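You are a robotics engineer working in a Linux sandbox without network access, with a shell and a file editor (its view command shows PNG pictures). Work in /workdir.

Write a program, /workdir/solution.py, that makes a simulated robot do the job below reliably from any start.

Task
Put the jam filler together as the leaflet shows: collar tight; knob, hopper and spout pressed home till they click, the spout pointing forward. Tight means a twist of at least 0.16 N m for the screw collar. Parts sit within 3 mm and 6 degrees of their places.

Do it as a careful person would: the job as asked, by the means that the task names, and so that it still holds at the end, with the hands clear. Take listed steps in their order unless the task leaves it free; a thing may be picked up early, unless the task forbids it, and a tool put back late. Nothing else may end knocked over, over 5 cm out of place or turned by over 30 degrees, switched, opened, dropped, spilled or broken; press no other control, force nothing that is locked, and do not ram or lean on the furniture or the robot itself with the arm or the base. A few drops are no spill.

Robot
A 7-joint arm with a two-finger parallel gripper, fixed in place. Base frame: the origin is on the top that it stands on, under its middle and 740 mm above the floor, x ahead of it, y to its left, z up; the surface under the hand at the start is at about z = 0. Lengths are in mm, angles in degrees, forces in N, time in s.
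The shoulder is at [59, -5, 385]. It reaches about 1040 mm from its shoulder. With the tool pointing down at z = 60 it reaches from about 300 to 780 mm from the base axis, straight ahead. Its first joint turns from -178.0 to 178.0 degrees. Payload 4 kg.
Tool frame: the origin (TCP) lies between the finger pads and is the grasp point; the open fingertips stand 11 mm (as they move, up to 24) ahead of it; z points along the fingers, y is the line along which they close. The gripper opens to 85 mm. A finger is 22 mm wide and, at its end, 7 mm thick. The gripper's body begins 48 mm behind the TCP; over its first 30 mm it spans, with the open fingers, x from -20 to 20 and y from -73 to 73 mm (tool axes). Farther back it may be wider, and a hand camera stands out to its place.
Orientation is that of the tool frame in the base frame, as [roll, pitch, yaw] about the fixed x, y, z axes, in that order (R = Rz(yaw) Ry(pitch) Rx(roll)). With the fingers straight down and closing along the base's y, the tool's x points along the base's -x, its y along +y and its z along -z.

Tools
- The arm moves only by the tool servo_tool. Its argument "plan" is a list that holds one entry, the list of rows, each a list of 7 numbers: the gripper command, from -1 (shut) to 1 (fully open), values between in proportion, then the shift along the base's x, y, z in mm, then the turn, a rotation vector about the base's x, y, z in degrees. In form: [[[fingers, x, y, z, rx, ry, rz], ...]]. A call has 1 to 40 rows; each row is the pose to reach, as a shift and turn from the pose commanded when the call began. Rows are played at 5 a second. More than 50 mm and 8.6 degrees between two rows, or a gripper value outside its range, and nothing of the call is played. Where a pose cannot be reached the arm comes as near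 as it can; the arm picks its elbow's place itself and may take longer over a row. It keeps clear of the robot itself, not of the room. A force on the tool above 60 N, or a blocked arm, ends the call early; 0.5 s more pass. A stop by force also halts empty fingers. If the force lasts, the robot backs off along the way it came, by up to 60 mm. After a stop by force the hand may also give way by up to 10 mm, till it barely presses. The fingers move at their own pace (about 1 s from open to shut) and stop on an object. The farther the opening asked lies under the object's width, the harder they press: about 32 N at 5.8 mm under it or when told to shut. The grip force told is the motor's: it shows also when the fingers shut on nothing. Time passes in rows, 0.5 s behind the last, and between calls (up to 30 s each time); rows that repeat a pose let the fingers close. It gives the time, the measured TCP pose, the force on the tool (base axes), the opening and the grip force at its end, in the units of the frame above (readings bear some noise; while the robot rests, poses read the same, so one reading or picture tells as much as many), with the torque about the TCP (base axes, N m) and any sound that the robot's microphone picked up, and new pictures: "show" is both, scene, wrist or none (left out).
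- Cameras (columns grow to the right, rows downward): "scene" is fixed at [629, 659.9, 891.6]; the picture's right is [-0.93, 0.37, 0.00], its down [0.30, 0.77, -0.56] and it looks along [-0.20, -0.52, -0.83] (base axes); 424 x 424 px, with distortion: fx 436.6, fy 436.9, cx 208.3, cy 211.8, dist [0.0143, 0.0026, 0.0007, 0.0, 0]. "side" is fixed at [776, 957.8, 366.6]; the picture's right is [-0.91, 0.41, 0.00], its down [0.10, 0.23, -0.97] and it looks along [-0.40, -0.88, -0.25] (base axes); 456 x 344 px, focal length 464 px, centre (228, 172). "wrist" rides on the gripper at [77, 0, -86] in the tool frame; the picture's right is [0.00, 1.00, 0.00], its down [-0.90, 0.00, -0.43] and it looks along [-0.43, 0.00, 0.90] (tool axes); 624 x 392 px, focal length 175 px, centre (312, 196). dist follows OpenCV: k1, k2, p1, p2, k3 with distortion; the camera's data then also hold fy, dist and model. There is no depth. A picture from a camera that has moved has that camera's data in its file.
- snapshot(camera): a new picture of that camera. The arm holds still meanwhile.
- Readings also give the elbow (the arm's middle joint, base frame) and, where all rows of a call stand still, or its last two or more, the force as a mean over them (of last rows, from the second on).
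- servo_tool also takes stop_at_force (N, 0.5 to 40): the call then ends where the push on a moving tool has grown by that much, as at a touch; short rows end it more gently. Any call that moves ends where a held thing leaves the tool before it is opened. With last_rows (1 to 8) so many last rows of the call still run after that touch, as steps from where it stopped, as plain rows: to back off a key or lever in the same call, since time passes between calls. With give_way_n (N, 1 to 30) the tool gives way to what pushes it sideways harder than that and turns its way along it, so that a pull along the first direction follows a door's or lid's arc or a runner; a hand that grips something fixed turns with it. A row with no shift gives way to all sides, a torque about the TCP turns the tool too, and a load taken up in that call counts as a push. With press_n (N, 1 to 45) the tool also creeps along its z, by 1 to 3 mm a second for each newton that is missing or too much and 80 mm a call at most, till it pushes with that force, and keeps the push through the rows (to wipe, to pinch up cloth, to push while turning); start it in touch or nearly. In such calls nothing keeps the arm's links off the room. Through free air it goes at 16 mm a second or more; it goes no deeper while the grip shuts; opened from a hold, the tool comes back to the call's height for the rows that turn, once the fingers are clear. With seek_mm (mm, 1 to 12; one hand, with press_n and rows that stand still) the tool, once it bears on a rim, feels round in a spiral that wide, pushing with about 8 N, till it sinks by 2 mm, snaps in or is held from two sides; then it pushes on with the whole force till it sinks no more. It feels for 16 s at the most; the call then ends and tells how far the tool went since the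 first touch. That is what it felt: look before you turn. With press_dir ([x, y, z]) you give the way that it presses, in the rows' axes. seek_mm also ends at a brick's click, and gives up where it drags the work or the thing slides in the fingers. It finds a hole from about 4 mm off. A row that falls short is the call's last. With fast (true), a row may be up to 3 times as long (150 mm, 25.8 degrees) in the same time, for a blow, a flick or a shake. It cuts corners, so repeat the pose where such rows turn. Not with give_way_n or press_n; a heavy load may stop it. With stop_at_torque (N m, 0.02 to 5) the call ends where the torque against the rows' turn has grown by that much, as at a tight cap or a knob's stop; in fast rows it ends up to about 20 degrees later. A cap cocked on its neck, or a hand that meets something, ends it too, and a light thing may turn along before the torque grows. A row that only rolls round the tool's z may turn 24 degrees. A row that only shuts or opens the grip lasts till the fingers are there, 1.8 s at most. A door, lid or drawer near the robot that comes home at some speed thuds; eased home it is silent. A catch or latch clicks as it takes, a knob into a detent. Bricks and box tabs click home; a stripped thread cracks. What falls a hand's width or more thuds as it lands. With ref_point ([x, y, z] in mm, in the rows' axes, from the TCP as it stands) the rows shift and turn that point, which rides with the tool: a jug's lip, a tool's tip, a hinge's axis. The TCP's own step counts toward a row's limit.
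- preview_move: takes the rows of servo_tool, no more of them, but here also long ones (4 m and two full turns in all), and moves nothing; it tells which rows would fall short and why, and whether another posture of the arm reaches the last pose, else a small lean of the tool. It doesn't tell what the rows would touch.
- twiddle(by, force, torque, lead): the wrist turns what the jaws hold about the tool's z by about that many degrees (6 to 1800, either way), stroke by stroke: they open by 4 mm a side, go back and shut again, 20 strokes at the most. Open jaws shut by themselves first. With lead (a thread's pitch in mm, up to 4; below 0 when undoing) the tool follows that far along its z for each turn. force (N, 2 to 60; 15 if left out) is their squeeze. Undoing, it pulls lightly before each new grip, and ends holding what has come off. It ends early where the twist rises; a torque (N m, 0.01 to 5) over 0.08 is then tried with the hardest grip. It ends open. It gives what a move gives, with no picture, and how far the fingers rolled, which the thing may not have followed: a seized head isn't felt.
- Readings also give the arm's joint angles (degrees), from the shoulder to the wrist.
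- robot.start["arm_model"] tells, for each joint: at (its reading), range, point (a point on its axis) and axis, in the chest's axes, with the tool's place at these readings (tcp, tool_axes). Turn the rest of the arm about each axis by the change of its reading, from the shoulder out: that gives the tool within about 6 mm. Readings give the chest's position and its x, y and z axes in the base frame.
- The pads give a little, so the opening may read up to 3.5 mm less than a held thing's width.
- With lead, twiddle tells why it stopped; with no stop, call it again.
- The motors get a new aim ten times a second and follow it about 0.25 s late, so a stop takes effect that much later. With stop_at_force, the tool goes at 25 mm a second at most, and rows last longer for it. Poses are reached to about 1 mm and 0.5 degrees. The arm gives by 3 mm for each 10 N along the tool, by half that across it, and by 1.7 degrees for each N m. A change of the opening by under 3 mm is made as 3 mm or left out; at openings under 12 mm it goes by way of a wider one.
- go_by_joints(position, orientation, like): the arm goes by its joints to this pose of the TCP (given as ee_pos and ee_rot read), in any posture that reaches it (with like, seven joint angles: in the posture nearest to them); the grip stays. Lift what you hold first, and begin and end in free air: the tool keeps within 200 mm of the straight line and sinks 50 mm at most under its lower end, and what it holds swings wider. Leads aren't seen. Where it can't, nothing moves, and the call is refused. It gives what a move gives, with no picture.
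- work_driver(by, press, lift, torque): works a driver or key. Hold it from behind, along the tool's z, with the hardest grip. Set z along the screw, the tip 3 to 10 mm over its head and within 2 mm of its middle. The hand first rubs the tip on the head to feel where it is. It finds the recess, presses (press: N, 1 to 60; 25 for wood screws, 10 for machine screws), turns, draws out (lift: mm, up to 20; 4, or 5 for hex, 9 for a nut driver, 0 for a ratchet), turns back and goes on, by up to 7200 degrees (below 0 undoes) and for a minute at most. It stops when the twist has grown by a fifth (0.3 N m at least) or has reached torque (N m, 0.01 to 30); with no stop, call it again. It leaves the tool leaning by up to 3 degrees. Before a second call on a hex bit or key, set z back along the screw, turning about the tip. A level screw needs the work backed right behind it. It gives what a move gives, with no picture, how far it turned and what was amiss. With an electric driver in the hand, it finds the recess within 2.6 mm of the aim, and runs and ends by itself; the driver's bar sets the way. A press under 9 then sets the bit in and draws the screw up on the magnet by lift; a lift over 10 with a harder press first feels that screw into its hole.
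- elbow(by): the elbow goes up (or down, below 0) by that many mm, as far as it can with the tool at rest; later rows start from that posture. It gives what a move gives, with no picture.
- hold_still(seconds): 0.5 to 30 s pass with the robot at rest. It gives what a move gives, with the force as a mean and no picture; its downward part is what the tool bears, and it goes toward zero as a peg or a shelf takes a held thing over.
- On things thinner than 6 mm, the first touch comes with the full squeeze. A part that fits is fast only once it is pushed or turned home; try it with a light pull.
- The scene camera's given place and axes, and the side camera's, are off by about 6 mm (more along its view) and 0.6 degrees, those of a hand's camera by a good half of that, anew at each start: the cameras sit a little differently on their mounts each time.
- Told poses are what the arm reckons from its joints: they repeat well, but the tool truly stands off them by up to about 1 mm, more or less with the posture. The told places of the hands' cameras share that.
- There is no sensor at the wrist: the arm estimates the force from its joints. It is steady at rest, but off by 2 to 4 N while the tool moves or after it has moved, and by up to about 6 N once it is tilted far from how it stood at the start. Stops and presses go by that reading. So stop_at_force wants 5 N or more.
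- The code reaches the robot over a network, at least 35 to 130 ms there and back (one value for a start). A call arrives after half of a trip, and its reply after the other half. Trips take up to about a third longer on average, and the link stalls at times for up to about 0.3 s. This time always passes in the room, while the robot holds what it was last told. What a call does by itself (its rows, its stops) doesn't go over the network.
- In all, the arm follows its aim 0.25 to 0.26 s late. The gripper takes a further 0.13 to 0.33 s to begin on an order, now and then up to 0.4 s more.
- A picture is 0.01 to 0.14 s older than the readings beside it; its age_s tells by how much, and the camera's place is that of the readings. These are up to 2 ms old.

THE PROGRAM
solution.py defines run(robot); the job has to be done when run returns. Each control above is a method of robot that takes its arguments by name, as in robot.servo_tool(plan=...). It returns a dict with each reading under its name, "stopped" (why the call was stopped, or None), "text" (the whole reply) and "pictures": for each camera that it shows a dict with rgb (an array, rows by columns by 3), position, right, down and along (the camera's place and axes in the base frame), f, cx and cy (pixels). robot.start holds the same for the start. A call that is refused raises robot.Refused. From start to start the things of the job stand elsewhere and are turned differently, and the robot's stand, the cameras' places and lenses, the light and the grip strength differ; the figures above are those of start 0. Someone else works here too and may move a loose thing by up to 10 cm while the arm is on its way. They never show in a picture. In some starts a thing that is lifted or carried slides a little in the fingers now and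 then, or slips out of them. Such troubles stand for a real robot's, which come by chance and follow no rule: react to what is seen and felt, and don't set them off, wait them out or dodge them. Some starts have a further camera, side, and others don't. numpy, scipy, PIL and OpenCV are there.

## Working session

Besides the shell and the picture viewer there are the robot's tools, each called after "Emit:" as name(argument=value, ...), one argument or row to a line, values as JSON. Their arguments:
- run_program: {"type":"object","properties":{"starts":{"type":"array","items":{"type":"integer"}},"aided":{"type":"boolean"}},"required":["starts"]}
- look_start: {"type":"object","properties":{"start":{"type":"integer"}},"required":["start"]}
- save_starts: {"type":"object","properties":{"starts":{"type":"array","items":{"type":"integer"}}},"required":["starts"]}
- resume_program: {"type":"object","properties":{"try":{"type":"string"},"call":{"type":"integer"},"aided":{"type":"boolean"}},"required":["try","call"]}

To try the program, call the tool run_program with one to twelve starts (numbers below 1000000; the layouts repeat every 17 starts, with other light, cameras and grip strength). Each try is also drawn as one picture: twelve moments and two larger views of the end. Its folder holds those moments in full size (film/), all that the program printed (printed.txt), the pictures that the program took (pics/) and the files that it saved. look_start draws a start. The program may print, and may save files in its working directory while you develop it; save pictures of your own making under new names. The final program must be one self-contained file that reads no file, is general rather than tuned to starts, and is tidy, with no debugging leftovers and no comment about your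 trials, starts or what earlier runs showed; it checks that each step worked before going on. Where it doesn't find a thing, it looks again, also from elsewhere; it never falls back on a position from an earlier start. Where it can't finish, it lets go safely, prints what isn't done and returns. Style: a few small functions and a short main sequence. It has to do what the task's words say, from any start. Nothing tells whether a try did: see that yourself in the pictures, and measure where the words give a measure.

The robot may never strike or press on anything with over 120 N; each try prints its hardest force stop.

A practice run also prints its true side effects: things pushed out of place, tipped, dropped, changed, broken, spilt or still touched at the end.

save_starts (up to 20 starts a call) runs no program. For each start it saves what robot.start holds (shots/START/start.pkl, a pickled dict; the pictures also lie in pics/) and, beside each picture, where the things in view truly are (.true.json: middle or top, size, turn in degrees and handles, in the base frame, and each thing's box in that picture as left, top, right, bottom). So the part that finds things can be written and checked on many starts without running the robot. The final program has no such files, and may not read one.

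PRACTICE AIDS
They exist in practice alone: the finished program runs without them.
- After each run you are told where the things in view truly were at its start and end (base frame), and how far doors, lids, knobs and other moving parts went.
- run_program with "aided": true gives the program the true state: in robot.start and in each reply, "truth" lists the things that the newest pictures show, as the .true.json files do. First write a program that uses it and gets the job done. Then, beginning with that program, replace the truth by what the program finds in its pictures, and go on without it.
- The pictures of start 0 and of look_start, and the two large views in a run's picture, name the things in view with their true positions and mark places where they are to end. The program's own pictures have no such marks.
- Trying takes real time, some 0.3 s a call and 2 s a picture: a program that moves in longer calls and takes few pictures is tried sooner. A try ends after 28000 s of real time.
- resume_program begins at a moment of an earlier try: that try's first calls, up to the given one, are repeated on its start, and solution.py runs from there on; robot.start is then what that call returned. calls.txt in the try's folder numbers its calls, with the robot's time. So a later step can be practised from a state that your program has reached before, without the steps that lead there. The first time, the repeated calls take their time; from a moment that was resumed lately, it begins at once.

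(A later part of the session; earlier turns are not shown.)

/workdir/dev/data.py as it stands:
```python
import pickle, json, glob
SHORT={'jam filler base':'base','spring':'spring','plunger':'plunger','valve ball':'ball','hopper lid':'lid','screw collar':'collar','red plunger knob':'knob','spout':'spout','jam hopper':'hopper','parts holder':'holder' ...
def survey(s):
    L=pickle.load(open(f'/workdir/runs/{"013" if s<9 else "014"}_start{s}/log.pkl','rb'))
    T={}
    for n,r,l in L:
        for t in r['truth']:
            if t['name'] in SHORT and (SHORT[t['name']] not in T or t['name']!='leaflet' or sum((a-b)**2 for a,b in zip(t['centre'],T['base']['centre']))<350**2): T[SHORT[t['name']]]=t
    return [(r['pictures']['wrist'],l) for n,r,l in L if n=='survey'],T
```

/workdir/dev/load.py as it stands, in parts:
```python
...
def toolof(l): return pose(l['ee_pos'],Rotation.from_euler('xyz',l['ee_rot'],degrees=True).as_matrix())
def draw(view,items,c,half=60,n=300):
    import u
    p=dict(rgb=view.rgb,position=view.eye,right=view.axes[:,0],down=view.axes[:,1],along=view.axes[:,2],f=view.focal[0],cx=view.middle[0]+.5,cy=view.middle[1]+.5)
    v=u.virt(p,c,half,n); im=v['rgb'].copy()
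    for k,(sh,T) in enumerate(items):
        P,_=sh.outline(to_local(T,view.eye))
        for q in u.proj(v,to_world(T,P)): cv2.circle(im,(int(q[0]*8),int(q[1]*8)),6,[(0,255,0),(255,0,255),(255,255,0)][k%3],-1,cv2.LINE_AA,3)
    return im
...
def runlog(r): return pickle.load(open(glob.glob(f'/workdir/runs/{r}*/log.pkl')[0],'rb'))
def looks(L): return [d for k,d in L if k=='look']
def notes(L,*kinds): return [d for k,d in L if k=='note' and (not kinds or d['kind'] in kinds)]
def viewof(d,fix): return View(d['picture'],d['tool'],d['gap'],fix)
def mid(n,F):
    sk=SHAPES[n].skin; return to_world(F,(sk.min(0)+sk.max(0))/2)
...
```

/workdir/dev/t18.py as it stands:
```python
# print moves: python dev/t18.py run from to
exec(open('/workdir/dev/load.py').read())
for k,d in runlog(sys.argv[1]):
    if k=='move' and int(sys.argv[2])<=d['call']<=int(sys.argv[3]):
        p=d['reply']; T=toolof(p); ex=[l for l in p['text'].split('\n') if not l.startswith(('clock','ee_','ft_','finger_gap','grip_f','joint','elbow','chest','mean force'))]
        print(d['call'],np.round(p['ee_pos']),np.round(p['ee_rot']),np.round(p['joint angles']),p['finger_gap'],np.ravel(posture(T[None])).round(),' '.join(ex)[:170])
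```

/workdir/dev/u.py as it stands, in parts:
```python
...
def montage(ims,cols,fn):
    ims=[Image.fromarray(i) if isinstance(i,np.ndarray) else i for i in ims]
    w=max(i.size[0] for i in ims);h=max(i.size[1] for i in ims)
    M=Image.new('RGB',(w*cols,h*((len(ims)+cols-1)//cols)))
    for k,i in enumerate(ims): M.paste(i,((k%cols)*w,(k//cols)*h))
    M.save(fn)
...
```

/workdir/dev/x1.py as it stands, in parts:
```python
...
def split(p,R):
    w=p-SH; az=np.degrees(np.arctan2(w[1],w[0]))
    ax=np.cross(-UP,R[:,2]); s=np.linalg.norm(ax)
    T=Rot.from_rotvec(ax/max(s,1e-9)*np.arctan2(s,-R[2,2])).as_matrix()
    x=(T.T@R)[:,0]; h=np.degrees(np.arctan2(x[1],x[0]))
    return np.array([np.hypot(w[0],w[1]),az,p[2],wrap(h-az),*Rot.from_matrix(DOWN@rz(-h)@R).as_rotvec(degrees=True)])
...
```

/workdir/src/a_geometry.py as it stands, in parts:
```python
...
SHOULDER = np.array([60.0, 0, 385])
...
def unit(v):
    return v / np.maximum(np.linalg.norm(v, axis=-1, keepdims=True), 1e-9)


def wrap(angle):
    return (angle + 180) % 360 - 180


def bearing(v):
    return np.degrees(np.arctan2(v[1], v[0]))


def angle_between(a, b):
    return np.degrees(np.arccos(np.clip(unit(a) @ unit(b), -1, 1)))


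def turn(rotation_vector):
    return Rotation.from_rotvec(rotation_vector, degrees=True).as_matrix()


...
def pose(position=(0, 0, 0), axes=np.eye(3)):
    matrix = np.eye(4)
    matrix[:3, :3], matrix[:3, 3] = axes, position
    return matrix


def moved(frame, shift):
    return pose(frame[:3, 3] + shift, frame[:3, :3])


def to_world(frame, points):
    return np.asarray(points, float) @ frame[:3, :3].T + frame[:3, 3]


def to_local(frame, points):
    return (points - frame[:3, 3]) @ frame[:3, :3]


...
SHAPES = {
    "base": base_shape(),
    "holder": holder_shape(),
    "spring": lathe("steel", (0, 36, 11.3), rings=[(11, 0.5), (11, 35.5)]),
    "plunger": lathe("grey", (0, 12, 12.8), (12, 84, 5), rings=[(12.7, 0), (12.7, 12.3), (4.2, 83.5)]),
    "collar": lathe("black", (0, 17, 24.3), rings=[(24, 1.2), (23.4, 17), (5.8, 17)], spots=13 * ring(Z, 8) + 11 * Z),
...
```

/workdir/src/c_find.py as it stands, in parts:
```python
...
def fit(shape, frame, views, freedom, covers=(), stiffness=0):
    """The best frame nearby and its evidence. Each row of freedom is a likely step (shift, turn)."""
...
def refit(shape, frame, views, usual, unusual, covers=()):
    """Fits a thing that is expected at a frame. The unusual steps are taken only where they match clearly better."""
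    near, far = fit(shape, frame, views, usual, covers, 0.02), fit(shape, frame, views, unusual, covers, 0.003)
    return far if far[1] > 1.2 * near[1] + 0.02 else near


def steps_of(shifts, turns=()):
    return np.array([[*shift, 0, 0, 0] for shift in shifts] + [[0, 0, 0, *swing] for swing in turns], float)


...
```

```bash
cd /workdir && for s in 9 5; do echo == $s; sed -n '/install spout/,$p' runs/023_start$s/trace.txt | cut -c1-200; done
```

```text
== 9
--- 175 install spout
181 600s close spout 0.17 err [ 1.5  1.  -2. ] tilt 95/96 yaw 24.9 
181 616s aside spout 18.40  width 22 rank 1.0 z 0.3
184 638s hover spout 0.21 err [ 0.7  0.6 -2. ] tilt 95/96 yaw 23.8 d [-0.8 -0.4  0. ] 
spout: the fingers closed to 0.0 mm on the spout
198 666s close spout 0.17 err [ 2.4  0.2 -1.9] tilt 92/94 yaw 17.7 
198 680s aside spout 19.34  width 22 rank 1.5 z 0.3
201 701s hover spout 0.22 err [ 1.7  0.7 -1.9] tilt 92/94 yaw 16.4 d [-0.7  0.5  0. ] 
219 744s close spout 0.21 err [ 0.6  0.3 -1.9] tilt 90/90 yaw -1.3 
219 744s plan spout 11.42  tilt 38 width 22 rank 1.5
222 756s hover spout 0.33 err [-0.2 -1.5 -1.9] tilt 90/90 yaw -1.9 d [-0.8 -1.8 -0. ] 
232 777s held spout 0.28 err [0.6 0.8 1.1] tilt 0/1 yaw -0.1 d [-1.7  0.5 -0. ] 22.8
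232 777s refit base 0.34 err [ 1.3  1.  -0.2] tilt 0/0 yaw 0.3 
234 780s held spout 0.31 err [0.  0.4 1.5] tilt 0/1 yaw -0.4 d [-0.4  0.1 -0.1] 22.8
234 781s refit base 0.22 err [ 1.3  1.1 -0.2] tilt 0/0 yaw 0.3 
234 781s wider base 0.22 err [ 1.3  1.1 -0.2] tilt 0/0 yaw 0.3 
239 792s lower spout 9.66  True [-1.2 -0.8] [-1.5, -0.8, 1.3]
244 800s lower spout 12.46  True [-0.2  0.4] [0.5, 1.1, -1.6]
249 808s lower spout 5.36  True [-0.4 -0.9] [-1.1, -2.5, -1.0]
255 821s refit base 0.39 err [ 1.5  1.2 -0.1] tilt 0/0 yaw 0.3 
255 821s seated spout 0.33 err [ 1.3  1.6 -1.5] tilt 4/4 yaw -0.1 d [ 0.4  0.3 -0.9] paint 0.57
258 828s refit base 0.41 err [ 1.4  1.  -0. ] tilt 0/0 yaw 0.3 
264 839s push spout 24.00  False [-5.5, 6.0, 23.8]
265 842s push spout 32.00  False [-8.0, 8.9, 32.2]
270 855s refit base 0.35 err [ 1.1  1.2 -0.1] tilt 0/0 yaw 0.3 
270 856s seated spout 0.31 err [0.5 1.8 0.8] tilt 2/4 yaw 1.2 d [-0.7  1.1  1.4] paint 0.46
spout: the spout didn't click
275 863s refit base 0.41 err [ 1.2  1.  -0. ] tilt 0/0 yaw 0.3 
281      * ['heard: snap'] None [518.2, -358.1, 124.2] 0.0
281 877s push spout 24.00  True [-7.0, 1.5, 20.0]
286 887s refit base 0.36 err [ 1.2  1.1 -0.1] tilt 0/0 yaw 0.3 
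286 887s seated spout 0.29 err [ 1.9  2.8 -0.3] tilt 2/0 yaw -0.6 d [0.6 0.2 0.3] paint 0.41
--- 286 install ball
290 897s close ball 0.46 err [0.7 1.5 0. ] tilt 0/0 
290 897s plan ball 8.21  tilt 0 width 18 rank 1.0
293 904s hover ball 0.48 err [0.6 1.6 0. ] tilt 0/0 d [-0.2  0.2  0. ] 
302 916s held ball 0.45 err [ 1.1  0.6 -0.1] tilt 0/0 d [-0.  -0.1 -0.1] 17.8
302 917s refit base 0.45 err [ 1.1  0.9 -0.1] tilt 0/0 yaw 0.3 
304 920s held ball 0.48 err [ 1.   1.3 -0.6] tilt 0/0 d [-0.3 -0.1 -0.1] 17.8
304 920s refit base 0.41 err [ 0.7  1.1 -0. ] tilt 0/0 yaw 0.3 
309 927s lower ball -5.13  False [-0.7  0.4] [0.5, 2.2, -0.9]
313 934s refit base 0.49 err [ 0.9  0.9 -0. ] tilt 0/0 yaw 0.3 
313 934s seated ball 0.55 err [0.5 1.4 0.6] tilt 0/0 d [-1.5  0.7  0.1] paint 0.91
--- 313 install hopper
317 945s close hopper 0.47 err [0.9 0.6 0. ] tilt 0/0 
317 945s plan hopper 9.06  tilt 45 width 5 rank 0.5
320 951s hover hopper 0.53 err [0.6 0.9 0. ] tilt 0/0 d [-0.3  0.3  0. ] 
330 967s held hopper 0.40 err [ 2.4  0.1 -2.3] tilt 2/3 d [-0.1  0.7 -1.3] 4.5
330 967s refit base 0.05 err [ 1.   0.9 -0. ] tilt 0/0 yaw 0.3 
330 968s wider base 0.05 err [ 1.   0.9 -0. ] tilt 0/0 yaw 0.3 
hopper: the base isn't in sight
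341 995s close hopper 0.47 err [1.1 0.7 0. ] tilt 0/0 
341 995s plan hopper 9.06  tilt 45 width 5 rank 0.5
344 1001s hover hopper 0.52 err [0.4 1.1 0. ] tilt 0/0 d [-0.7  0.4  0. ] 
354 1015s held hopper 0.39 err [ 1.8 -0.8 -3.3] tilt 2/1 d [-0.3  0.6 -3. ] 3.8
354 1016s refit base 0.05 err [ 1.  1. -0.] tilt 0/0 yaw 0.3 
354 1017s wider base 0.05 err [ 1.  1. -0.] tilt 0/0 yaw 0.3 
hopper: the base isn't in sight
365 1038s close hopper 0.47 err [0.6 0.9 0. ] tilt 0/0 
365 1038s plan hopper 9.07  tilt 45 width 5 rank 0.5
368 1042s hover hopper 0.54 err [0.2 0.9 0. ] tilt 0/0 d [-0.4 -0.1  0. ] 
378 1054s held hopper 0.35 err [ 1.  -2.4 -4.7] tilt 1/1 d [-0.2  0.7 -4.9] 3.8
378 1054s refit base 0.05 err [0.9 1.  0. ] tilt 0/0 yaw 0.3 
378 1055s wider base 0.05 err [0.9 1.  0. ] tilt 0/0 yaw 0.3 
hopper: the base isn't in sight
Not done: install hopper, install lid
== 5
--- 229 install spout
235 714s close spout 0.17 err [-0.8  2.   0.8] tilt 87/90 yaw 24.4 
235 730s aside spout 21.90  width 22 rank 0.5 z 0.5
238 754s hover spout 0.31 err [-0.4  1.4  0.8] tilt 87/90 yaw 23.1 d [ 0.5 -0.6  0. ] 
256 796s close spout 0.15 err [-0.9  0.4  0.9] tilt 89/90 yaw 2.8 
256 797s plan spout 15.38  tilt 45 width 23 rank 0.5
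259 807s hover spout 0.22 err [-0.1 -1.5  0.9] tilt 89/90 yaw 5.6 d [ 0.8 -1.8  0. ] 
270 835s held spout 0.37 err [-0.3  1.3 -0.5] tilt 0/1 yaw 1.6 d [-0.6  1.3 -2.3] 22.8
270 835s refit base 0.30 err [ 0.1  1.6 -0.1] tilt 0/0 yaw -0.1 
272 839s held spout 0.34 err [-0.   2.  -0.4] tilt 0/1 yaw 2.0 d [ 0. -0.  0.] 22.8
272 839s refit base 0.31 err [ 0.1  1.9 -0.4] tilt 0/0 yaw -0.0 
277 850s lower spout -4.03  False [-0.   0.2] [3.5, 0.0, 2.0]
283 863s refit base 0.39 err [-0.1  1.7 -0.4] tilt 0/0 yaw -0.0 
283 863s seated spout 0.31 err [-0.7  1.1 -1.9] tilt 2/4 yaw -0.8 d [ 0.4 -0.3 -1. ] paint 0.73
283 864s turn spout 43.18  10 of 10
286 872s refit base 0.45 err [-0.3  1.7 -0.3] tilt 0/0 yaw -0.0 
301 901s refit base 0.40 err [-0.   1.3 -0.2] tilt 0/0 yaw -0.0 
301 901s seated spout 0.29 err [ 0.3  0.7 -1.7] tilt 3/4 yaw 1.2 d [ 0.5 -1.3 -1. ] paint 0.50
304 909s refit base 0.45 err [-0.   1.3 -0.2] tilt 0/0 yaw -0.0 
310 921s push spout 24.00  False [-3.7, -1.7, 24.0]
311      * ['heard: snap'] None [604.4, 157.9, 122.4] 0.0
311 926s push spout 32.00  True [-8.0, -3.9, 30.9]
316 938s refit base 0.41 err [-0.2  1.4 -0.2] tilt 0/0 yaw -0.0 
316 938s seated spout 0.31 err [ 0.4  0.8 -0.7] tilt 0/0 yaw 0.3 d [-0.2 -0.3  0.1] paint 0.68
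--- 316 install ball
320 948s close ball 0.48 err [-0.3  1.   0. ] tilt 0/0 
320 948s plan ball 4.92  tilt 0 width 18 rank 0.5
323 954s hover ball 0.50 err [-0.4  1.3  0. ] tilt 0/0 d [-0.   0.3  0. ] 
333 972s held ball 0.38 err [-0.5  0.5  0.4] tilt 0/2 d [ 0.3  0.4 -0.1] 18.0
333 972s refit base 0.46 err [ 0.2  1.5 -0.1] tilt 0/0 yaw -0.0 
335 976s held ball 0.34 err [-0.8  0.4  0.5] tilt 0/2 d [-0.1  0.2 -0. ] 18.0
335 976s refit base 0.42 err [0.3 1.7 0. ] tilt 0/0 yaw -0.0 
340 983s lower ball -5.93  False [0.  0.7] [0.7, 0.7, 0.5]
344 989s refit base 0.48 err [-0.   1.7  0.1] tilt 0/0 yaw -0.0 
344 989s seated ball 0.51 err [-2.2  0.3  0.7] tilt 0/3 d [-0.8  0.5  0.1] paint 0.91
--- 344 install hopper
348 998s close hopper 0.38 err [-0.1  1.5  0. ] tilt 0/0 
348 998s plan hopper 3.19  tilt 0 width 5 rank 0.0
351 1005s hover hopper 0.44 err [0.3 1.8 0. ] tilt 0/0 d [0.4 0.3 0. ] 
361 1023s held hopper 0.36 err [-0.   1.1 -0.1] tilt 1/0 d [-1.1  1.1 -0.5] 5.2
361 1023s refit base 0.36 err [0.1 1.6 0.1] tilt 0/0 yaw -0.0 
363 1026s held hopper 0.41 err [ 0.4  1.7 -0.4] tilt 0/0 d [-0.   0.3  0. ] 5.2
363 1027s refit base 0.37 err [0.2 1.5 0.1] tilt 0/0 yaw -0.0 
368 1035s lower hopper 0.27  True [0.4 0.3] [-1.6, 1.2, 0.8]
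374 1043s refit base 0.36 err [0.2 1.5 0.2] tilt 0/0 yaw -0.0 
374 1044s seated hopper 0.45 err [-0.1  0.5  0.3] tilt 0/0 d [ 0.  -0.1  0.6] paint 0.86
377 1048s refit base 0.42 err [0.3 1.6 0.2] tilt 0/0 yaw -0.0 
383      * ['heard: snap'] None [510.0, 68.1, 111.0] 0.0
383 1059s push hopper 24.00  True [-5.4, -1.2, 23.0]
388 1067s refit base 0.36 err [0.4 1.8 0.2] tilt 0/0 yaw -0.1 
388 1068s seated hopper 0.47 err [-1.1  1.2 -0. ] tilt 0/0 d [-0.1  0.3 -0.7] paint 0.95
--- 388 install lid
392 1076s close lid 0.40 err [-0.   1.9  0. ] tilt 0/0 
392 1076s plan lid 3.06  tilt 0 width 23.7 rank 0.0
395 1081s hover lid 0.43 err [0.4 1.7 0. ] tilt 0/0 d [ 0.4 -0.2  0. ] 
405 1092s held lid 0.42 err [-0.3  0.6  0. ] tilt 0/0 d [ 0.   0.4 -0.1] 23.6
405 1092s refit base 0.37 err [0.4 1.6 0.2] tilt 0/0 yaw -0.0 
407 1095s held lid 0.43 err [-0.4  0.3  0.3] tilt 0/0 d [ 0.2  0.3 -0.1] 23.6
407 1095s refit base 0.40 err [0.5 1.5 0.2] tilt 0/0 yaw -0.0 
412 1100s lower lid -0.39  False [ 0.5 -0. ] [-1.2, -0.3, 1.7]
418 1109s refit base 0.37 err [0.3 1.7 0.2] tilt 0/0 yaw -0.0 
418 1109s seated lid 0.46 err [-1.  1.  0.] tilt 0/0 d [ 0.   0.2 -0.7] paint 0.95
The jam filler is put together.
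```

```bash
cd /workdir && cat > dev/q1.py <<'E'
exec(open('/workdir/dev/load.py').read())
L=runlog('023_start7')
N=[n for n in notes(L,'held') if n['name']=='spout']
print(N[0]['truth']['spout'])
ims=[]
for r in ('023_start7','023_start9','023_start0','023_start5'):
    L=runlog(r); LK={d['call']:d for d in looks(L)}
    N=[n for n in notes(L,'held') if n['name']=='spout']
    for n in N[1::2]:
        if r=='023_start7' and n['call']==230: continue
        v=viewof(LK[n['call']],n['fix']); F=n['frame']
        print(r,n['call'],'eye in spout frame',to_local(F,v.eye),'tool',np.linalg.inv(F)@v.tool[:,3],(F[:3,:3].T@v.tool[:3,:3]).T)
        ims.append(draw(v,[(SHAPES['spout'],F)],to_world(F,[0,-10,25]),65,420))
montage(ims,3,'v/a.png')
E
python dev/q1.py; python dev/t18.py 023_start7 455 470
```

```text
{'name': 'spout', 'centre': [235.0, -592.0, 139.0], 'size': [20.0, 76.0, 58.0], 'yaw': 121.0, 'tilt': 6, 'foot_top_z': [106.0, 172.0]}
023_start7 191 eye in spout frame [ 44.73  16.82 157.43] tool [18.68  7.75 41.18  1.  ] [[-0.55 -0.24  0.8 ]
 [-0.4   0.92  0.  ]
 [-0.73 -0.32 -0.61]]
023_start7 324 eye in spout frame [101.44  99.16  35.06] tool [15.89 13.24 39.56  1.  ] [[ 0.45  0.41 -0.79]
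 [ 0.68 -0.73  0.  ]
 [-0.58 -0.54 -0.61]]
023_start9 234 eye in spout frame [  4.99  -2.85 165.48] tool [14.7   1.96 43.09  1.  ] [[-0.78 -0.12  0.61]
 [-0.14  0.99  0.01]
 [-0.61 -0.08 -0.79]]
023_start0 232 eye in spout frame [128.68   7.69  45.57] tool [17.63  1.41 37.69  1.  ] [[ 0.7   0.07 -0.71]
 [ 0.09 -1.   -0.  ]
 [-0.7  -0.07 -0.71]]
023_start5 272 eye in spout frame [133.95   8.78  48.99] tool [16.62  0.17 40.61  1.  ] [[ 0.71  0.03 -0.71]
 [ 0.04 -1.    0.  ]
 [-0.71 -0.03 -0.71]]
455 [ 424. -784.  114.] [180. -45. -57.] [-73.  72. -13.  56.   6.   9.  12.] 19.9 [25. 36.] 
456 [ 424. -783.  115.] [180. -45. -57.] [-73.  72. -13.  56.   6.   9.  12.] 19.9 [25. 37.] 
457 [ 424. -784.  114.] [-180.  -45.  -58.] [-73.  72. -13.  56.   5.   8.  11.] 19.9 [24. 37.] 
458 [ 424. -784.  114.] [-180.  -45.  -58.] [-73.  72. -13.  56.   5.   8.  11.] 4.0 [25. 37.] 
459 [ 424. -784.  127.] [-180.  -45.  -58.] [-73.  70. -13.  56.   5.   9.  11.] 4.0 [24. 37.] 
460 [ 424. -783.  147.] [-180.  -45.  -58.] [-73.  69. -13.  57.   5.  11.  11.] 4.0 [24. 38.] 
461 [ 344. -664.  229.] [-180.  -45.  -71.] [-62.  45.   6.  94.  -1.  -4.  -6.] 3.6 [ 5. 48.] 
463 [ 344. -664.  260.] [-180.  -45.  -71.] [-61.  42.   6.  94.  -1.  -0.  -6.] 3.6 [-18.  49.] 
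464 [ 426. -787.  147.] [-180.  -42.  -58.] [-72.  70. -12.  52.   6.  18.  10.] 3.6 [22. 30.] 
465 [ 428. -789.  123.] [-180.  -42.  -58.] [-72.  72. -12.  51.   6.  16.  10.] 3.6 [22. 30.] stopped in row 12: the force on the tool changed by as much as was asked; the commanded pose now lies on the row's line, as far along as the tool got
466 [ 428. -789.  123.] [-180.  -42.  -58.] [-72.  72. -12.  51.   6.  16.  10.] 12.0 [22. 29.] 
467 [ 413. -766.  152.] [-180.  -42.  -58.] [-73.  66. -12.  60.   6.  13.  10.] 12.0 [24. 43.] heard: thud, thud
468 [ 413. -766.  152.] [-180.  -42.  -58.] [-73.  66. -12.  60.   6.  13.  10.] 19.9 [24. 43.] 
469 [ 387. -726.  204.] [180. -42. -58.] [-75.  56. -13.  73.   5.  10.  10.] 19.9 [26. 66.] 
```

View /workdir/v/a.png

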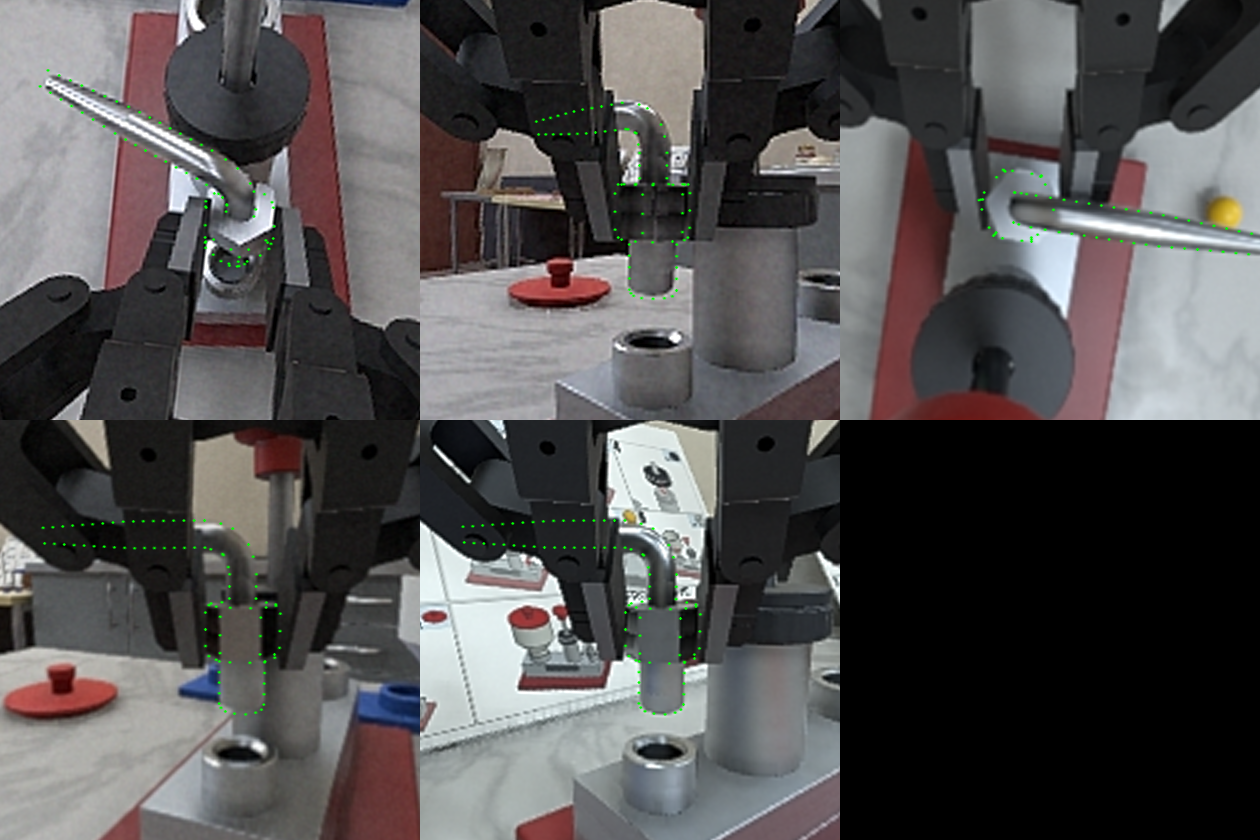

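```bash
cd /workdir && cat > dev/q2.py <<'E'
exec(open('/workdir/dev/load.py').read())
for r in sorted(glob.glob('runs/02[0-3]_start*')):
    r=r.split('/')[1]
    try: L=runlog(r)
    except Exception: continue
    M={d['call']:d for k,d in L if k=='move'}
    for n in notes(L,'push'):
        if n['name']!='spout': continue
        B=n['frames']['base']; c=n['call']
        seat=B@pose((72,0,0))
        def loc(c): 
            T=toolof(M[c]['reply']); return to_local(seat,to_world(T,[0,0,24.0]))
        rad=unit((B[:3,3]-SHOULDER)*[1,1,0])@B[:3,:3]
        print(r,c,n['value'],'snap' in M[c]['reply']['text'],'before',loc(c-1),'after',loc(c),'F',np.array(M[c]['reply']['ft_force'])@B[:3,:3],'F0',np.array(M[c-1]['reply']['ft_force'])@B[:3,:3],'rad',rad[:2],'yaw',wrap(n['truth']['spout']['yaw']-n['truth']['base']['yaw']))
E
python dev/q2.py; ls runs/023_start7/film
```

```text
020_start1 229 24 False before [ -1.36  -5.31 101.45] after [ -2.87  -4.58 100.85] F [ 8.02 -1.31 25.1 ] F0 [1.79 0.92 4.3 ] rad [-0.91  0.41] yaw 2.0
020_start1 230 32 True before [ -2.87  -4.58 100.85] after [-2.14 -2.09 99.25] F [10.6  -0.18 31.3 ] F0 [ 8.02 -1.31 25.1 ] rad [-0.91  0.41] yaw 1.0
020_start3 271 24 True before [ -0.6   -5.62 101.02] after [-1.48 -1.76 98.33] F [ 1.69  1.5  23.4 ] F0 [ 2.06  0.88 -0.4 ] rad [-0.55  0.84] yaw 1.0
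020_start4 229 24 False before [ -0.08  -5.78 101.3 ] after [ -0.8   -5.39 101.21] F [ 2.77 -4.31 22.8 ] F0 [-0.56 -1.13  6.3 ] rad [-0.83  0.56] yaw 0.0
020_start4 230 32 True before [ -0.8   -5.39 101.21] after [  0.12  -4.   100.31] F [ 6.65 -2.96 29.9 ] F0 [ 2.77 -4.31 22.8 ] rad [-0.83  0.56] yaw -1.0
021_start12 261 24 True before [ -0.91  -5.95 100.76] after [ -2.36  -3.19 100.07] F [ 5.68 -0.49 24.3 ] F0 [-0.24  1.11  3.4 ] rad [-0.92  0.4 ] yaw -1.0
021_start5 384 24 False before [  1.14  -6.24 100.19] after [ 2.25 -6.56 99.88] F [-6.86  3.84 23.1 ] F0 [0.69 0.72 1.2 ] rad [ 0.85 -0.52] yaw -3.0
021_start5 385 32 False before [ 2.25 -6.56 99.88] after [ 2.32 -6.81 99.59] F [-10.71   5.75  33.2 ] F0 [-6.86  3.84 23.1 ] rad [ 0.85 -0.52] yaw -3.0
021_start5 401 24 False before [  0.89  -6.33 100.37] after [ 2.76 -7.03 99.35] F [-4.81  3.81 23.6 ] F0 [2.24 1.45 4.7 ] rad [ 0.85 -0.52] yaw -4.0
021_start5 402 32 False before [ 2.76 -7.03 99.35] after [ 3.07 -7.   99.06] F [-8.45  5.79 33.5 ] F0 [-4.81  3.81 23.6 ] rad [ 0.85 -0.52] yaw -4.0
022_start13 333 24 True before [ -1.01  -4.34 100.71] after [-2.29 -1.41 98.63] F [ 4.95 -1.74 23.7 ] F0 [1.84 1.55 6.  ] rad [-0.87  0.49] yaw 2.0
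023_start5 310 24 False before [ 0.33 -4.52 99.79] after [ 2.84 -5.04 99.28] F [-3.84  1.35 24.  ] F0 [0.34 0.64 4.5 ] rad [ 0.85 -0.52] yaw -2.0
023_start5 311 32 True before [ 2.84 -5.04 99.28] after [ 1.77 -3.16 98.18] F [-8.46  2.75 30.9 ] F0 [-3.84  1.35 24.  ] rad [ 0.85 -0.52] yaw -2.0
023_start7 365 24 True before [ -1.02  -5.08 100.12] after [-3.01  0.32 97.14] F [ 4.83 -2.71 24.3 ] F0 [1.16 1.26 3.  ] rad [-0.85  0.53] yaw 1.0
023_start9 264 24 False before [ -0.17  -5.13 101.73] after [ -1.41  -2.93 101.84] F [ 6.84 -4.41 23.8 ] F0 [ 1.09 -0.23  5.  ] rad [-0.93  0.35] yaw -1.0
023_start9 265 32 False before [ -1.41  -2.93 101.84] after [ -1.49  -2.5  101.54] F [10.   -6.58 32.2 ] F0 [ 6.84 -4.41 23.8 ] rad [-0.93  0.35] yaw -1.0
023_start9 281 24 True before [ -1.67  -4.78 101.93] after [-2.98  0.24 99.85] F [ 7.15  0.33 20.  ] F0 [0.45 1.05 0.5 ] rad [-0.93  0.35] yaw -1.0
00_0s.png
01_21s.png
02_84s.png
03_108s.png
04_135s.png
05_167s.png
06_266s.png
07_376s.png
08_465s.png
09_573s.png
10_755s.png
11_889s.png
```

View /workdir/runs/023_start7/film.png

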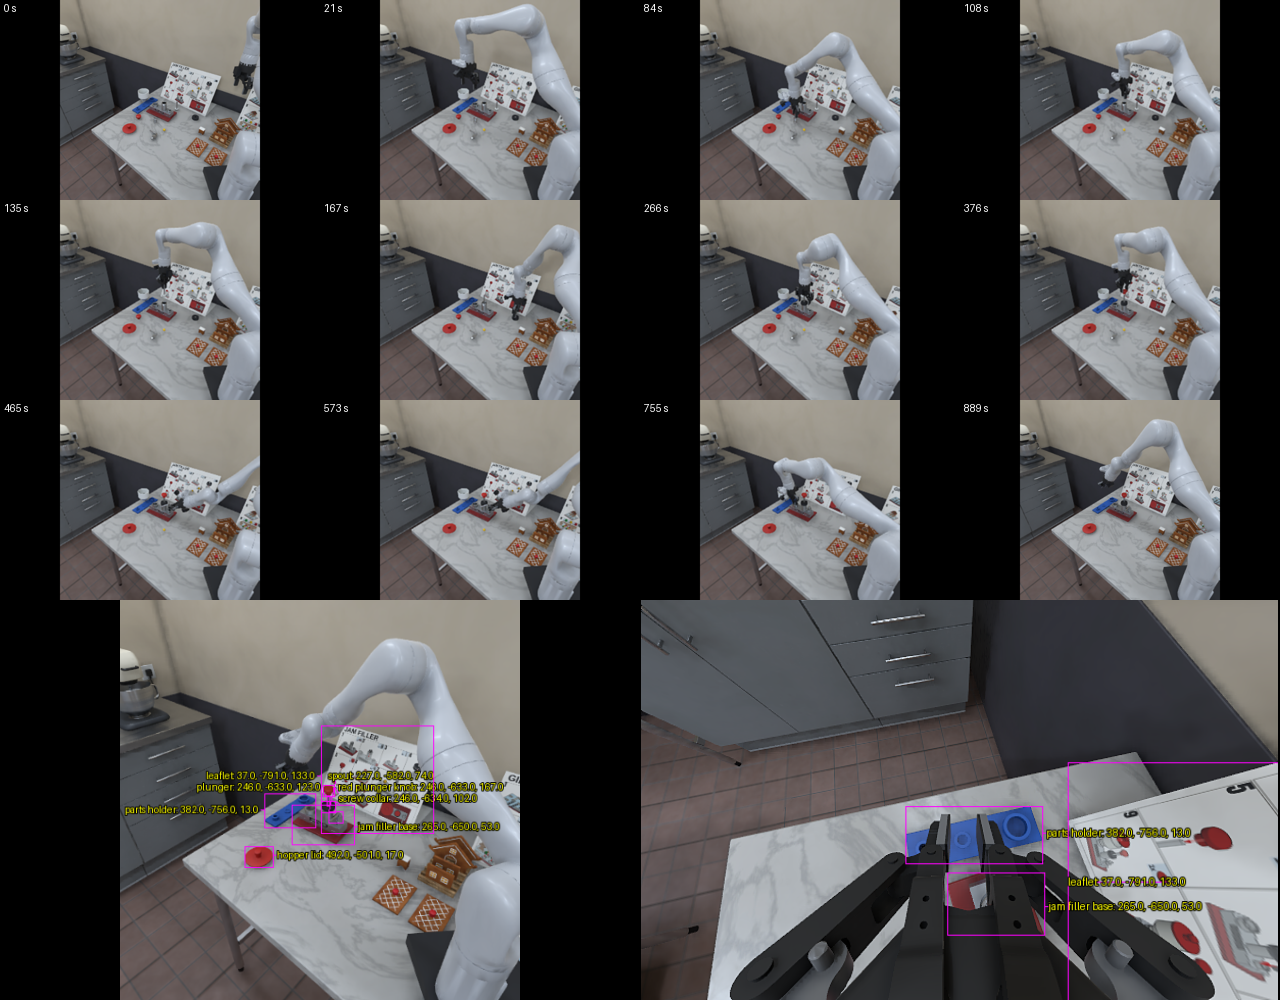

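```bash
cd /workdir && cat > dev/q3.py <<'E'
exec(open('/workdir/dev/load.py').read())
S=SHAPES['spout']
def rep(F,t,be):
    c=mid('spout',F); return f"err {(c-t['centre']-be).round(1)} tilt {angle_between(F[:3,2],Z):.0f}/{t['tilt']} yaw {wrap(bearing(F[:3,0])-t['yaw']):5.1f}"
def v1(frame,view,gap):
    x,y,z=view.tool[:3,:3].T; a=frame[:3,2]
    return refit(S,frame,[view],steps_of([0.7*x,0.4*y,0.4*z],[3*a]),steps_of([0.5*x,0.4*y,4*np.cross(y,np.cross(y,Z))],[16*a]))
def v2(frame,view,gap):
    x,y,z=view.tool[:3,:3].T; a=frame[:3,2]; out=np.cross(y,a)
    corner=(bearing(frame[:3,:3].T@y)+0)%60-30   # closing axis from the nearest corner line
    res=[]
    if gap<21.3:
        starts=[frame@pose(axes=turn((corner+s)*Z)) for s in (-30,30)]
        for F in starts:
            for d in (-3,0,3): res.append(fit(S,moved(F,d*out),[view],steps_of([1.5*out,0.4*y,1.5*a],[1.5*a,2*y]),(),0.005))
        return max(res,key=itemgetter(1))
    return refit(S,frame,[view],steps_of([0.7*x,0.4*y,0.4*z],[3*a,0.7*y]),steps_of([1.5*out,0.4*y,3*a],[5*a,3*y]))
for r in sorted(glob.glob('runs/0[12]*_start*')):
    r=r.split('/')[1]
    if r<'017': continue
    try: L=runlog(r)
    except Exception: continue
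    LK={d['call']:d for d in looks(L)}; last=-9
    NN=notes(L)
    for i,n in enumerate(NN):
        if n['kind']!='held' or n['name']!='spout': continue
        first=NN[i-1]['kind']=='hover'
        if not first: continue
        v=viewof(LK[n['call']],n['fix']); t=n['truth']['spout']; b=NN[i+1]
        be=(mid('base',b['frame'])-b['truth']['base']['centre']) if b['name']=='base' else 0
        print(r,n['call'],v.gap,'eye',round(angle_between(to_local(n['before'],v.eye)-25*Z,Z)),'tool',to_local(n['before'],to_world(v.tool,[0,0,24])))
        print('   pre',rep(n['before'],t,be))
        for f in (v1,v2):
            F,e=f(n['before'],v,v.gap); print('   ',f.__name__,rep(F,t,be),round(e,2),'plug',(F-n['before'])[:3,3])
E
python dev/q3.py
```

```text
017_start2 191 22.4 eye 81 tool [ 1.23  0.16 25.44]
   pre err [ 0.9  2.2 -2.6] tilt 0/1 yaw  -0.2
    v1 err [ 1.   2.2 -2. ] tilt 0/1 yaw   0.4 0.3 plug [0.38 0.2  0.51]
    v2 err [ 1.   2.2 -2. ] tilt 0/1 yaw   0.4 0.3 plug [0.37 0.2  0.52]
018_start2 188 20.0 eye 80 tool [ 1.2   0.2  25.65]
   pre err [-10.3  -7.7  -3.1] tilt 0/2 yaw  18.0
    v1 err [-13.9 -13.1  -1.2] tilt 0/2 yaw  32.5 0.21 plug [0.35 0.14 1.85]
    v2 err [-0.8  1.3 -1.9] tilt 1/2 yaw  -0.8 0.29 plug [2.63 3.65 1.02]
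018_start2 290 22.7 eye 73 tool [ 0.56  0.2  25.8 ]
   pre err [ 1.1  3.4 -0.9] tilt 0/2 yaw  -8.6
    v1 err [22.6 12.3  0.1] tilt 0/2 yaw -57.9 0.28 plug [0.73 0.01 0.92]
    v2 err [ 0.7  2.6 -0.5] tilt 2/2 yaw  -1.0 0.3 plug [2.13 2.79 0.26]
019_start2 188 20.0 eye 80 tool [ 1.2   0.2  25.65]
   pre err [-10.3  -7.7  -3.1] tilt 0/2 yaw  18.0
    v1 err [-13.9 -13.1  -1.2] tilt 0/2 yaw  32.5 0.21 plug [0.35 0.14 1.85]
    v2 err [-0.8  1.3 -1.9] tilt 1/2 yaw  -0.8 0.29 plug [2.63 3.65 1.02]
019_start2 290 22.7 eye 73 tool [ 0.56  0.2  25.8 ]
   pre err [ 1.1  3.4 -0.9] tilt 0/2 yaw  -8.6
    v1 err [22.6 12.3  0.1] tilt 0/2 yaw -57.9 0.28 plug [0.73 0.01 0.92]
    v2 err [ 0.7  2.6 -0.5] tilt 2/2 yaw  -1.0 0.3 plug [2.13 2.79 0.26]
020_start1 189 22.8 eye 85 tool [ 0.71  0.11 26.3 ]
   pre err [ 1.5 -1.2 -0.7] tilt 0/1 yaw   4.1
    v1 err [ 0.9 -1.1 -0.7] tilt 0/1 yaw   3.3 0.26 plug [-0.38 -0.2  -0.04]
    v2 err [ 0.9 -1.1 -0.7] tilt 0/1 yaw   3.3 0.26 plug [-0.37 -0.22 -0.04]
020_start3 232 22.8 eye 87 tool [ 1.18  0.01 25.56]
   pre err [ 3.1  0.9 -0.1] tilt 0/0 yaw  -4.6
    v1 err [ 2.6  0.8 -0.7] tilt 0/0 yaw  -4.2 0.3 plug [-0.29 -0.08 -0.63]
    v2 err [ 2.6  0.8 -0.7] tilt 0/0 yaw  -4.2 0.3 plug [-0.27 -0.08 -0.63]
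020_start4 189 22.8 eye 87 tool [ 1.17  0.19 25.7 ]
   pre err [-0.8 -0.2 -1.6] tilt 0/1 yaw  -1.7
    v1 err [-0.8 -0.2 -0.9] tilt 0/1 yaw  -0.9 0.32 plug [0.19 0.33 0.71]
    v2 err [-0.8 -0.2 -0.9] tilt 0/1 yaw  -0.8 0.32 plug [0.19 0.32 0.69]
021_start12 209 22.9 eye 10 tool [ 0.69  0.06 25.66]
   pre err [-0.9  0.  -0.4] tilt 0/1 yaw  -2.2
    v1 err [-0.7 -1.2 -0.5] tilt 0/1 yaw   0.2 0.39 plug [ 0.04 -0.13 -0.09]
    v2 err [-0.8 -1.2 -0.5] tilt 0/1 yaw   0.1 0.39 plug [ 0.03 -0.07 -0.08]
021_start5 288 20.4 eye 19 tool [ 1.11 -0.14 25.12]
   pre err [ 3.1 -7.7  1.7] tilt 0/10 yaw -20.0
    v1 err [ 1.7 -1.3  0.2] tilt 0/10 yaw  -6.3 0.19 plug [-0.7   0.02 -1.55]
    v2 err [0.4 4.1 3.6] tilt 4/10 yaw   7.5 0.15 plug [0.37 1.16 1.01]
021_start5 344 20.4 eye 19 tool [ 2.    0.45 25.41]
   pre err [2.4 3.2 1.6] tilt 0/1 yaw   7.8
    v1 err [ 1.5 -0.  -2. ] tilt 0/1 yaw   0.6 0.3 plug [ 0.23  0.02 -3.57]
    v2 err [-0.2 -1.4  0.3] tilt 3/1 yaw  -6.0 0.15 plug [-0.16 -0.12 -1.89]
021_start9 221 19.9 eye 87 tool [ 0.64  0.46 25.85]
   pre err [-5.6 -0.9 -2.4] tilt 0/2 yaw  -2.3
    v1 err [-4.5 -0.6  1.1] tilt 0/2 yaw  -4.8 0.24 plug [-0.05  0.61  3.53]
    v2 err [-1.4  0.6  1.2] tilt 1/2 yaw  -3.1 0.23 plug [4.26 1.69 3.38]
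022_start13 295 22.8 eye 18 tool [-0.75  0.02 25.52]
   pre err [-0.5 -0.1 -2.1] tilt 0/1 yaw  -1.2
    v1 err [ 0.2 -0.  -2.2] tilt 0/1 yaw   0.5 0.28 plug [-0.03 -0.16 -0.02]
    v2 err [ 0.2 -0.  -2.1] tilt 0/1 yaw   0.5 0.28 plug [-0.03 -0.17 -0.01]
022_start7 222 22.8 eye 20 tool [ 1.21  0.1  25.59]
   pre err [3.  1.1 1.1] tilt 0/1 yaw  -4.6
    v1 err [ 0.7  1.1 -2.4] tilt 0/1 yaw  -0.3 0.36 plug [-0.72 -1.22 -3.56]
    v2 err [ 0.8  1.  -2.3] tilt 1/1 yaw  -0.8 0.36 plug [-0.29 -1.55 -3.4 ]
023_start0 230 22.7 eye 80 tool [ 0.2  -0.   21.41]
   pre err [-1.1 -1.5 -0.9] tilt 0/2 yaw  -2.0
    v1 err [-0.9 -1.5 -0.3] tilt 0/2 yaw  -1.5 0.24 plug [0.36 0.26 0.54]
    v2 err [-0.1  0.1 -0.1] tilt 1/2 yaw  -0.3 0.31 plug [1.12 1.69 0.84]
023_start5 270 22.8 eye 81 tool [-0.56 -0.03 21.36]
   pre err [ 0.2 -1.6  1.9] tilt 0/1 yaw  -1.7
    v1 err [-0.4 -0.3 -0.4] tilt 0/1 yaw   1.6 0.37 plug [-0.59 -0.19 -2.32]
    v2 err [-0.1 -3.2 -1.1] tilt 1/1 yaw   0.4 0.38 plug [-0.32 -2.06 -2.94]
023_start7 189 19.9 eye 20 tool [ 1.06  0.09 24.96]
   pre err [-7.6 10.   5. ] tilt 0/6 yaw  18.5
    v1 err [-2.2  3.3  3.4] tilt 0/6 yaw   0.6 0.33 plug [-0.12 -0.34 -1.64]
    v2 err [-2.5  3.3  3.8] tilt 0/6 yaw  -0.1 0.25 plug [-0.54  0.06 -1.27]
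023_start7 322 20.3 eye 86 tool [ 1.26  0.61 25.5 ]
   pre err [-1.   1.8 -2.8] tilt 0/3 yaw   0.5
    v1 err [ 4.4 -5.7 -2.2] tilt 0/3 yaw -17.8 0.22 plug [-0.13 -1.03  0.58]
    v2 err [ 5.9 -2.5 -2.6] tilt 1/3 yaw  -6.0 0.24 plug [ 4.2  -2.09  0.41]
023_start9 232 22.8 eye 2 tool [ 0.44 -0.05 23.95]
   pre err [ 1.  -0.7  1.3] tilt 0/1 yaw  -3.8
    v1 err [-0.7 -0.2  1.3] tilt 0/1 yaw  -0.1 0.28 plug [ 0.01  0.07 -0.02]
    v2 err [-0.7 -0.2  1.3] tilt 0/1 yaw  -0.1 0.27 plug [ 0.03  0.06 -0.01]
```

```bash
cd /workdir && cat > dev/q4.py <<'E'
exec(open('/workdir/dev/load.py').read())
ims=[]
for r,calls in (('023_start0',(188,205,222)),('023_start9',(184,201,222))):
    L=runlog(r); LK={d['call']:d for d in looks(L)}
    for n in notes(L,'hover'):
        if n['name']!='spout': continue
        v=viewof(LK[n['call']],n['fix']); F=n['frame']
        print(r,n['call'],n['truth']['spout'],mid('spout',n['before']),n['before'][:3,:3].T.round(2).tolist())
        ims.append(draw(v,[(SHAPES['spout'],n['before']),(SHAPES['spout'],F)],to_world(F,[0,-15,30]),60,420))
montage(ims,3,'v/a.png')
print(SHAPES['spout'].skin.min(0),SHAPES['spout'].skin.max(0))
E
python dev/q4.py; python dev/t18.py 023_start0 188 196;  python dev/t18.py 023_start0 205 213
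```

```text
023_start0 188 {'name': 'spout', 'centre': [642.0, 298.0, 7.0], 'size': [20.0, 76.0, 58.0], 'yaw': 30.0, 'tilt': 81, 'foot_top_z': [-15.0, 29.0]} [644.32 300.72   6.86] [[0.22, 0.12, 0.97], [-0.97, 0.1, 0.21], [-0.07, -0.99, 0.14]]
023_start0 205 {'name': 'spout', 'centre': [653.0, 298.0, 7.0], 'size': [20.0, 76.0, 58.0], 'yaw': -5.0, 'tilt': 90, 'foot_top_z': [-7.0, 22.0]} [655.19 300.74   7.7 ] [[0.1, -0.02, 0.99], [-0.99, 0.07, 0.1], [-0.07, -1.0, -0.02]]
023_start0 222 {'name': 'spout', 'centre': [654.0, 299.0, 7.0], 'size': [20.0, 76.0, 58.0], 'yaw': -5.0, 'tilt': 90, 'foot_top_z': [-7.0, 22.0]} [655.15 299.56   7.88] [[0.16, 0.01, 0.99], [-0.98, 0.1, 0.16], [-0.1, -1.0, 0.02]]
023_start9 184 {'name': 'spout', 'centre': [738.0, -147.0, 8.0], 'size': [20.0, 76.0, 58.0], 'yaw': -152.0, 'tilt': 96, 'foot_top_z': [-8.0, 25.0]} [ 739.54 -146.01    6.02] [[-0.13, -0.17, 0.98], [0.24, 0.95, 0.19], [-0.96, 0.26, -0.08]]
023_start9 201 {'name': 'spout', 'centre': [738.0, -150.0, 8.0], 'size': [20.0, 76.0, 58.0], 'yaw': -132.0, 'tilt': 94, 'foot_top_z': [-8.0, 24.0]} [ 740.41 -149.81    6.09] [[-0.07, -0.16, 0.98], [0.17, 0.97, 0.17], [-0.98, 0.18, -0.04]]
023_start9 222 {'name': 'spout', 'centre': [383.0, -352.0, 7.0], 'size': [20.0, 76.0, 58.0], 'yaw': 162.0, 'tilt': 90, 'foot_top_z': [-7.0, 22.0]} [ 383.62 -351.69    5.13] [[-0.18, 0.06, 0.98], [0.93, -0.3, 0.19], [0.31, 0.95, -0.0]]
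[ -9.94 -64.5    0.  ] [10.3  10.22 57.95]
189 [621. 315.  44.] [174.  -8. -94.] [  34.   76.   11.   39.   -8.   74. -122.] 36.7 [-126.   14.] 
190 [622. 314.  35.] [174.  -8. -94.] [  34.   78.   11.   38.   -8.   75. -122.] 36.7 [-126.   13.] 
191 [621. 314.  35.] [174.  -8. -94.] [  34.   77.   11.   39.   -8.   74. -122.] 36.7 [-126.   14.] 
192 [621. 314.  35.] [174.  -8. -94.] [  34.   77.   11.   39.   -8.   74. -122.] 36.7 [-126.   14.] 
193 [621. 315.  36.] [174.  -8. -94.] [  34.   78.   12.   38.   -8.   75. -122.] 36.7 [-126.   13.] 
194 [623. 318.  44.] [174.  -8. -94.] [  34.   77.   12.   38.   -8.   75. -122.] 0.0 [-126.   13.] stopped in row 2: the held thing left the tool; the commanded pose is now the measured one
195 [623. 318.  45.] [174.  -8. -94.] [  34.   77.   12.   38.   -8.   75. -122.] 7.6 [-126.   13.] 
196 [631. 326. 112.] [174.  -8. -94.] [  34.   74.   12.   32.   -8.   84. -122.] 8.1 [-126.    8.] 
206 [631. 311.  43.] [-174.   -1.   86.] [ 16.  77. -33.  46.  31.  68.  46.] 36.7 [61. 24.] 
207 [631. 309.  35.] [-174.   -1.   86.] [ 16.  78. -33.  46.  31.  67.  46.] 36.7 [62. 24.] 
208 [632. 310.  35.] [-174.   -1.   86.] [ 16.  78. -33.  45.  31.  68.  46.] 36.7 [61. 22.] 
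209 [632. 310.  35.] [-174.   -1.   86.] [ 16.  78. -33.  45.  31.  68.  46.] 36.7 [61. 23.] 
210 [630. 310.  36.] [-174.   -1.   86.] [ 16.  77. -33.  46.  31.  67.  46.] 36.7 [61. 24.] 
211 [632. 312.  44.] [-174.   -1.   86.] [ 16.  77. -33.  46.  31.  68.  46.] 0.0 [61. 24.] 
212 [632. 312.  44.] [-174.   -1.   86.] [ 16.  77. -33.  46.  31.  68.  46.] 8.1 [61. 23.] 
213 [637. 309. 105.] [-174.   -1.   86.] [ 16.  72. -33.  45.  29.  73.  47.] 8.1 [61. 22.] 
```

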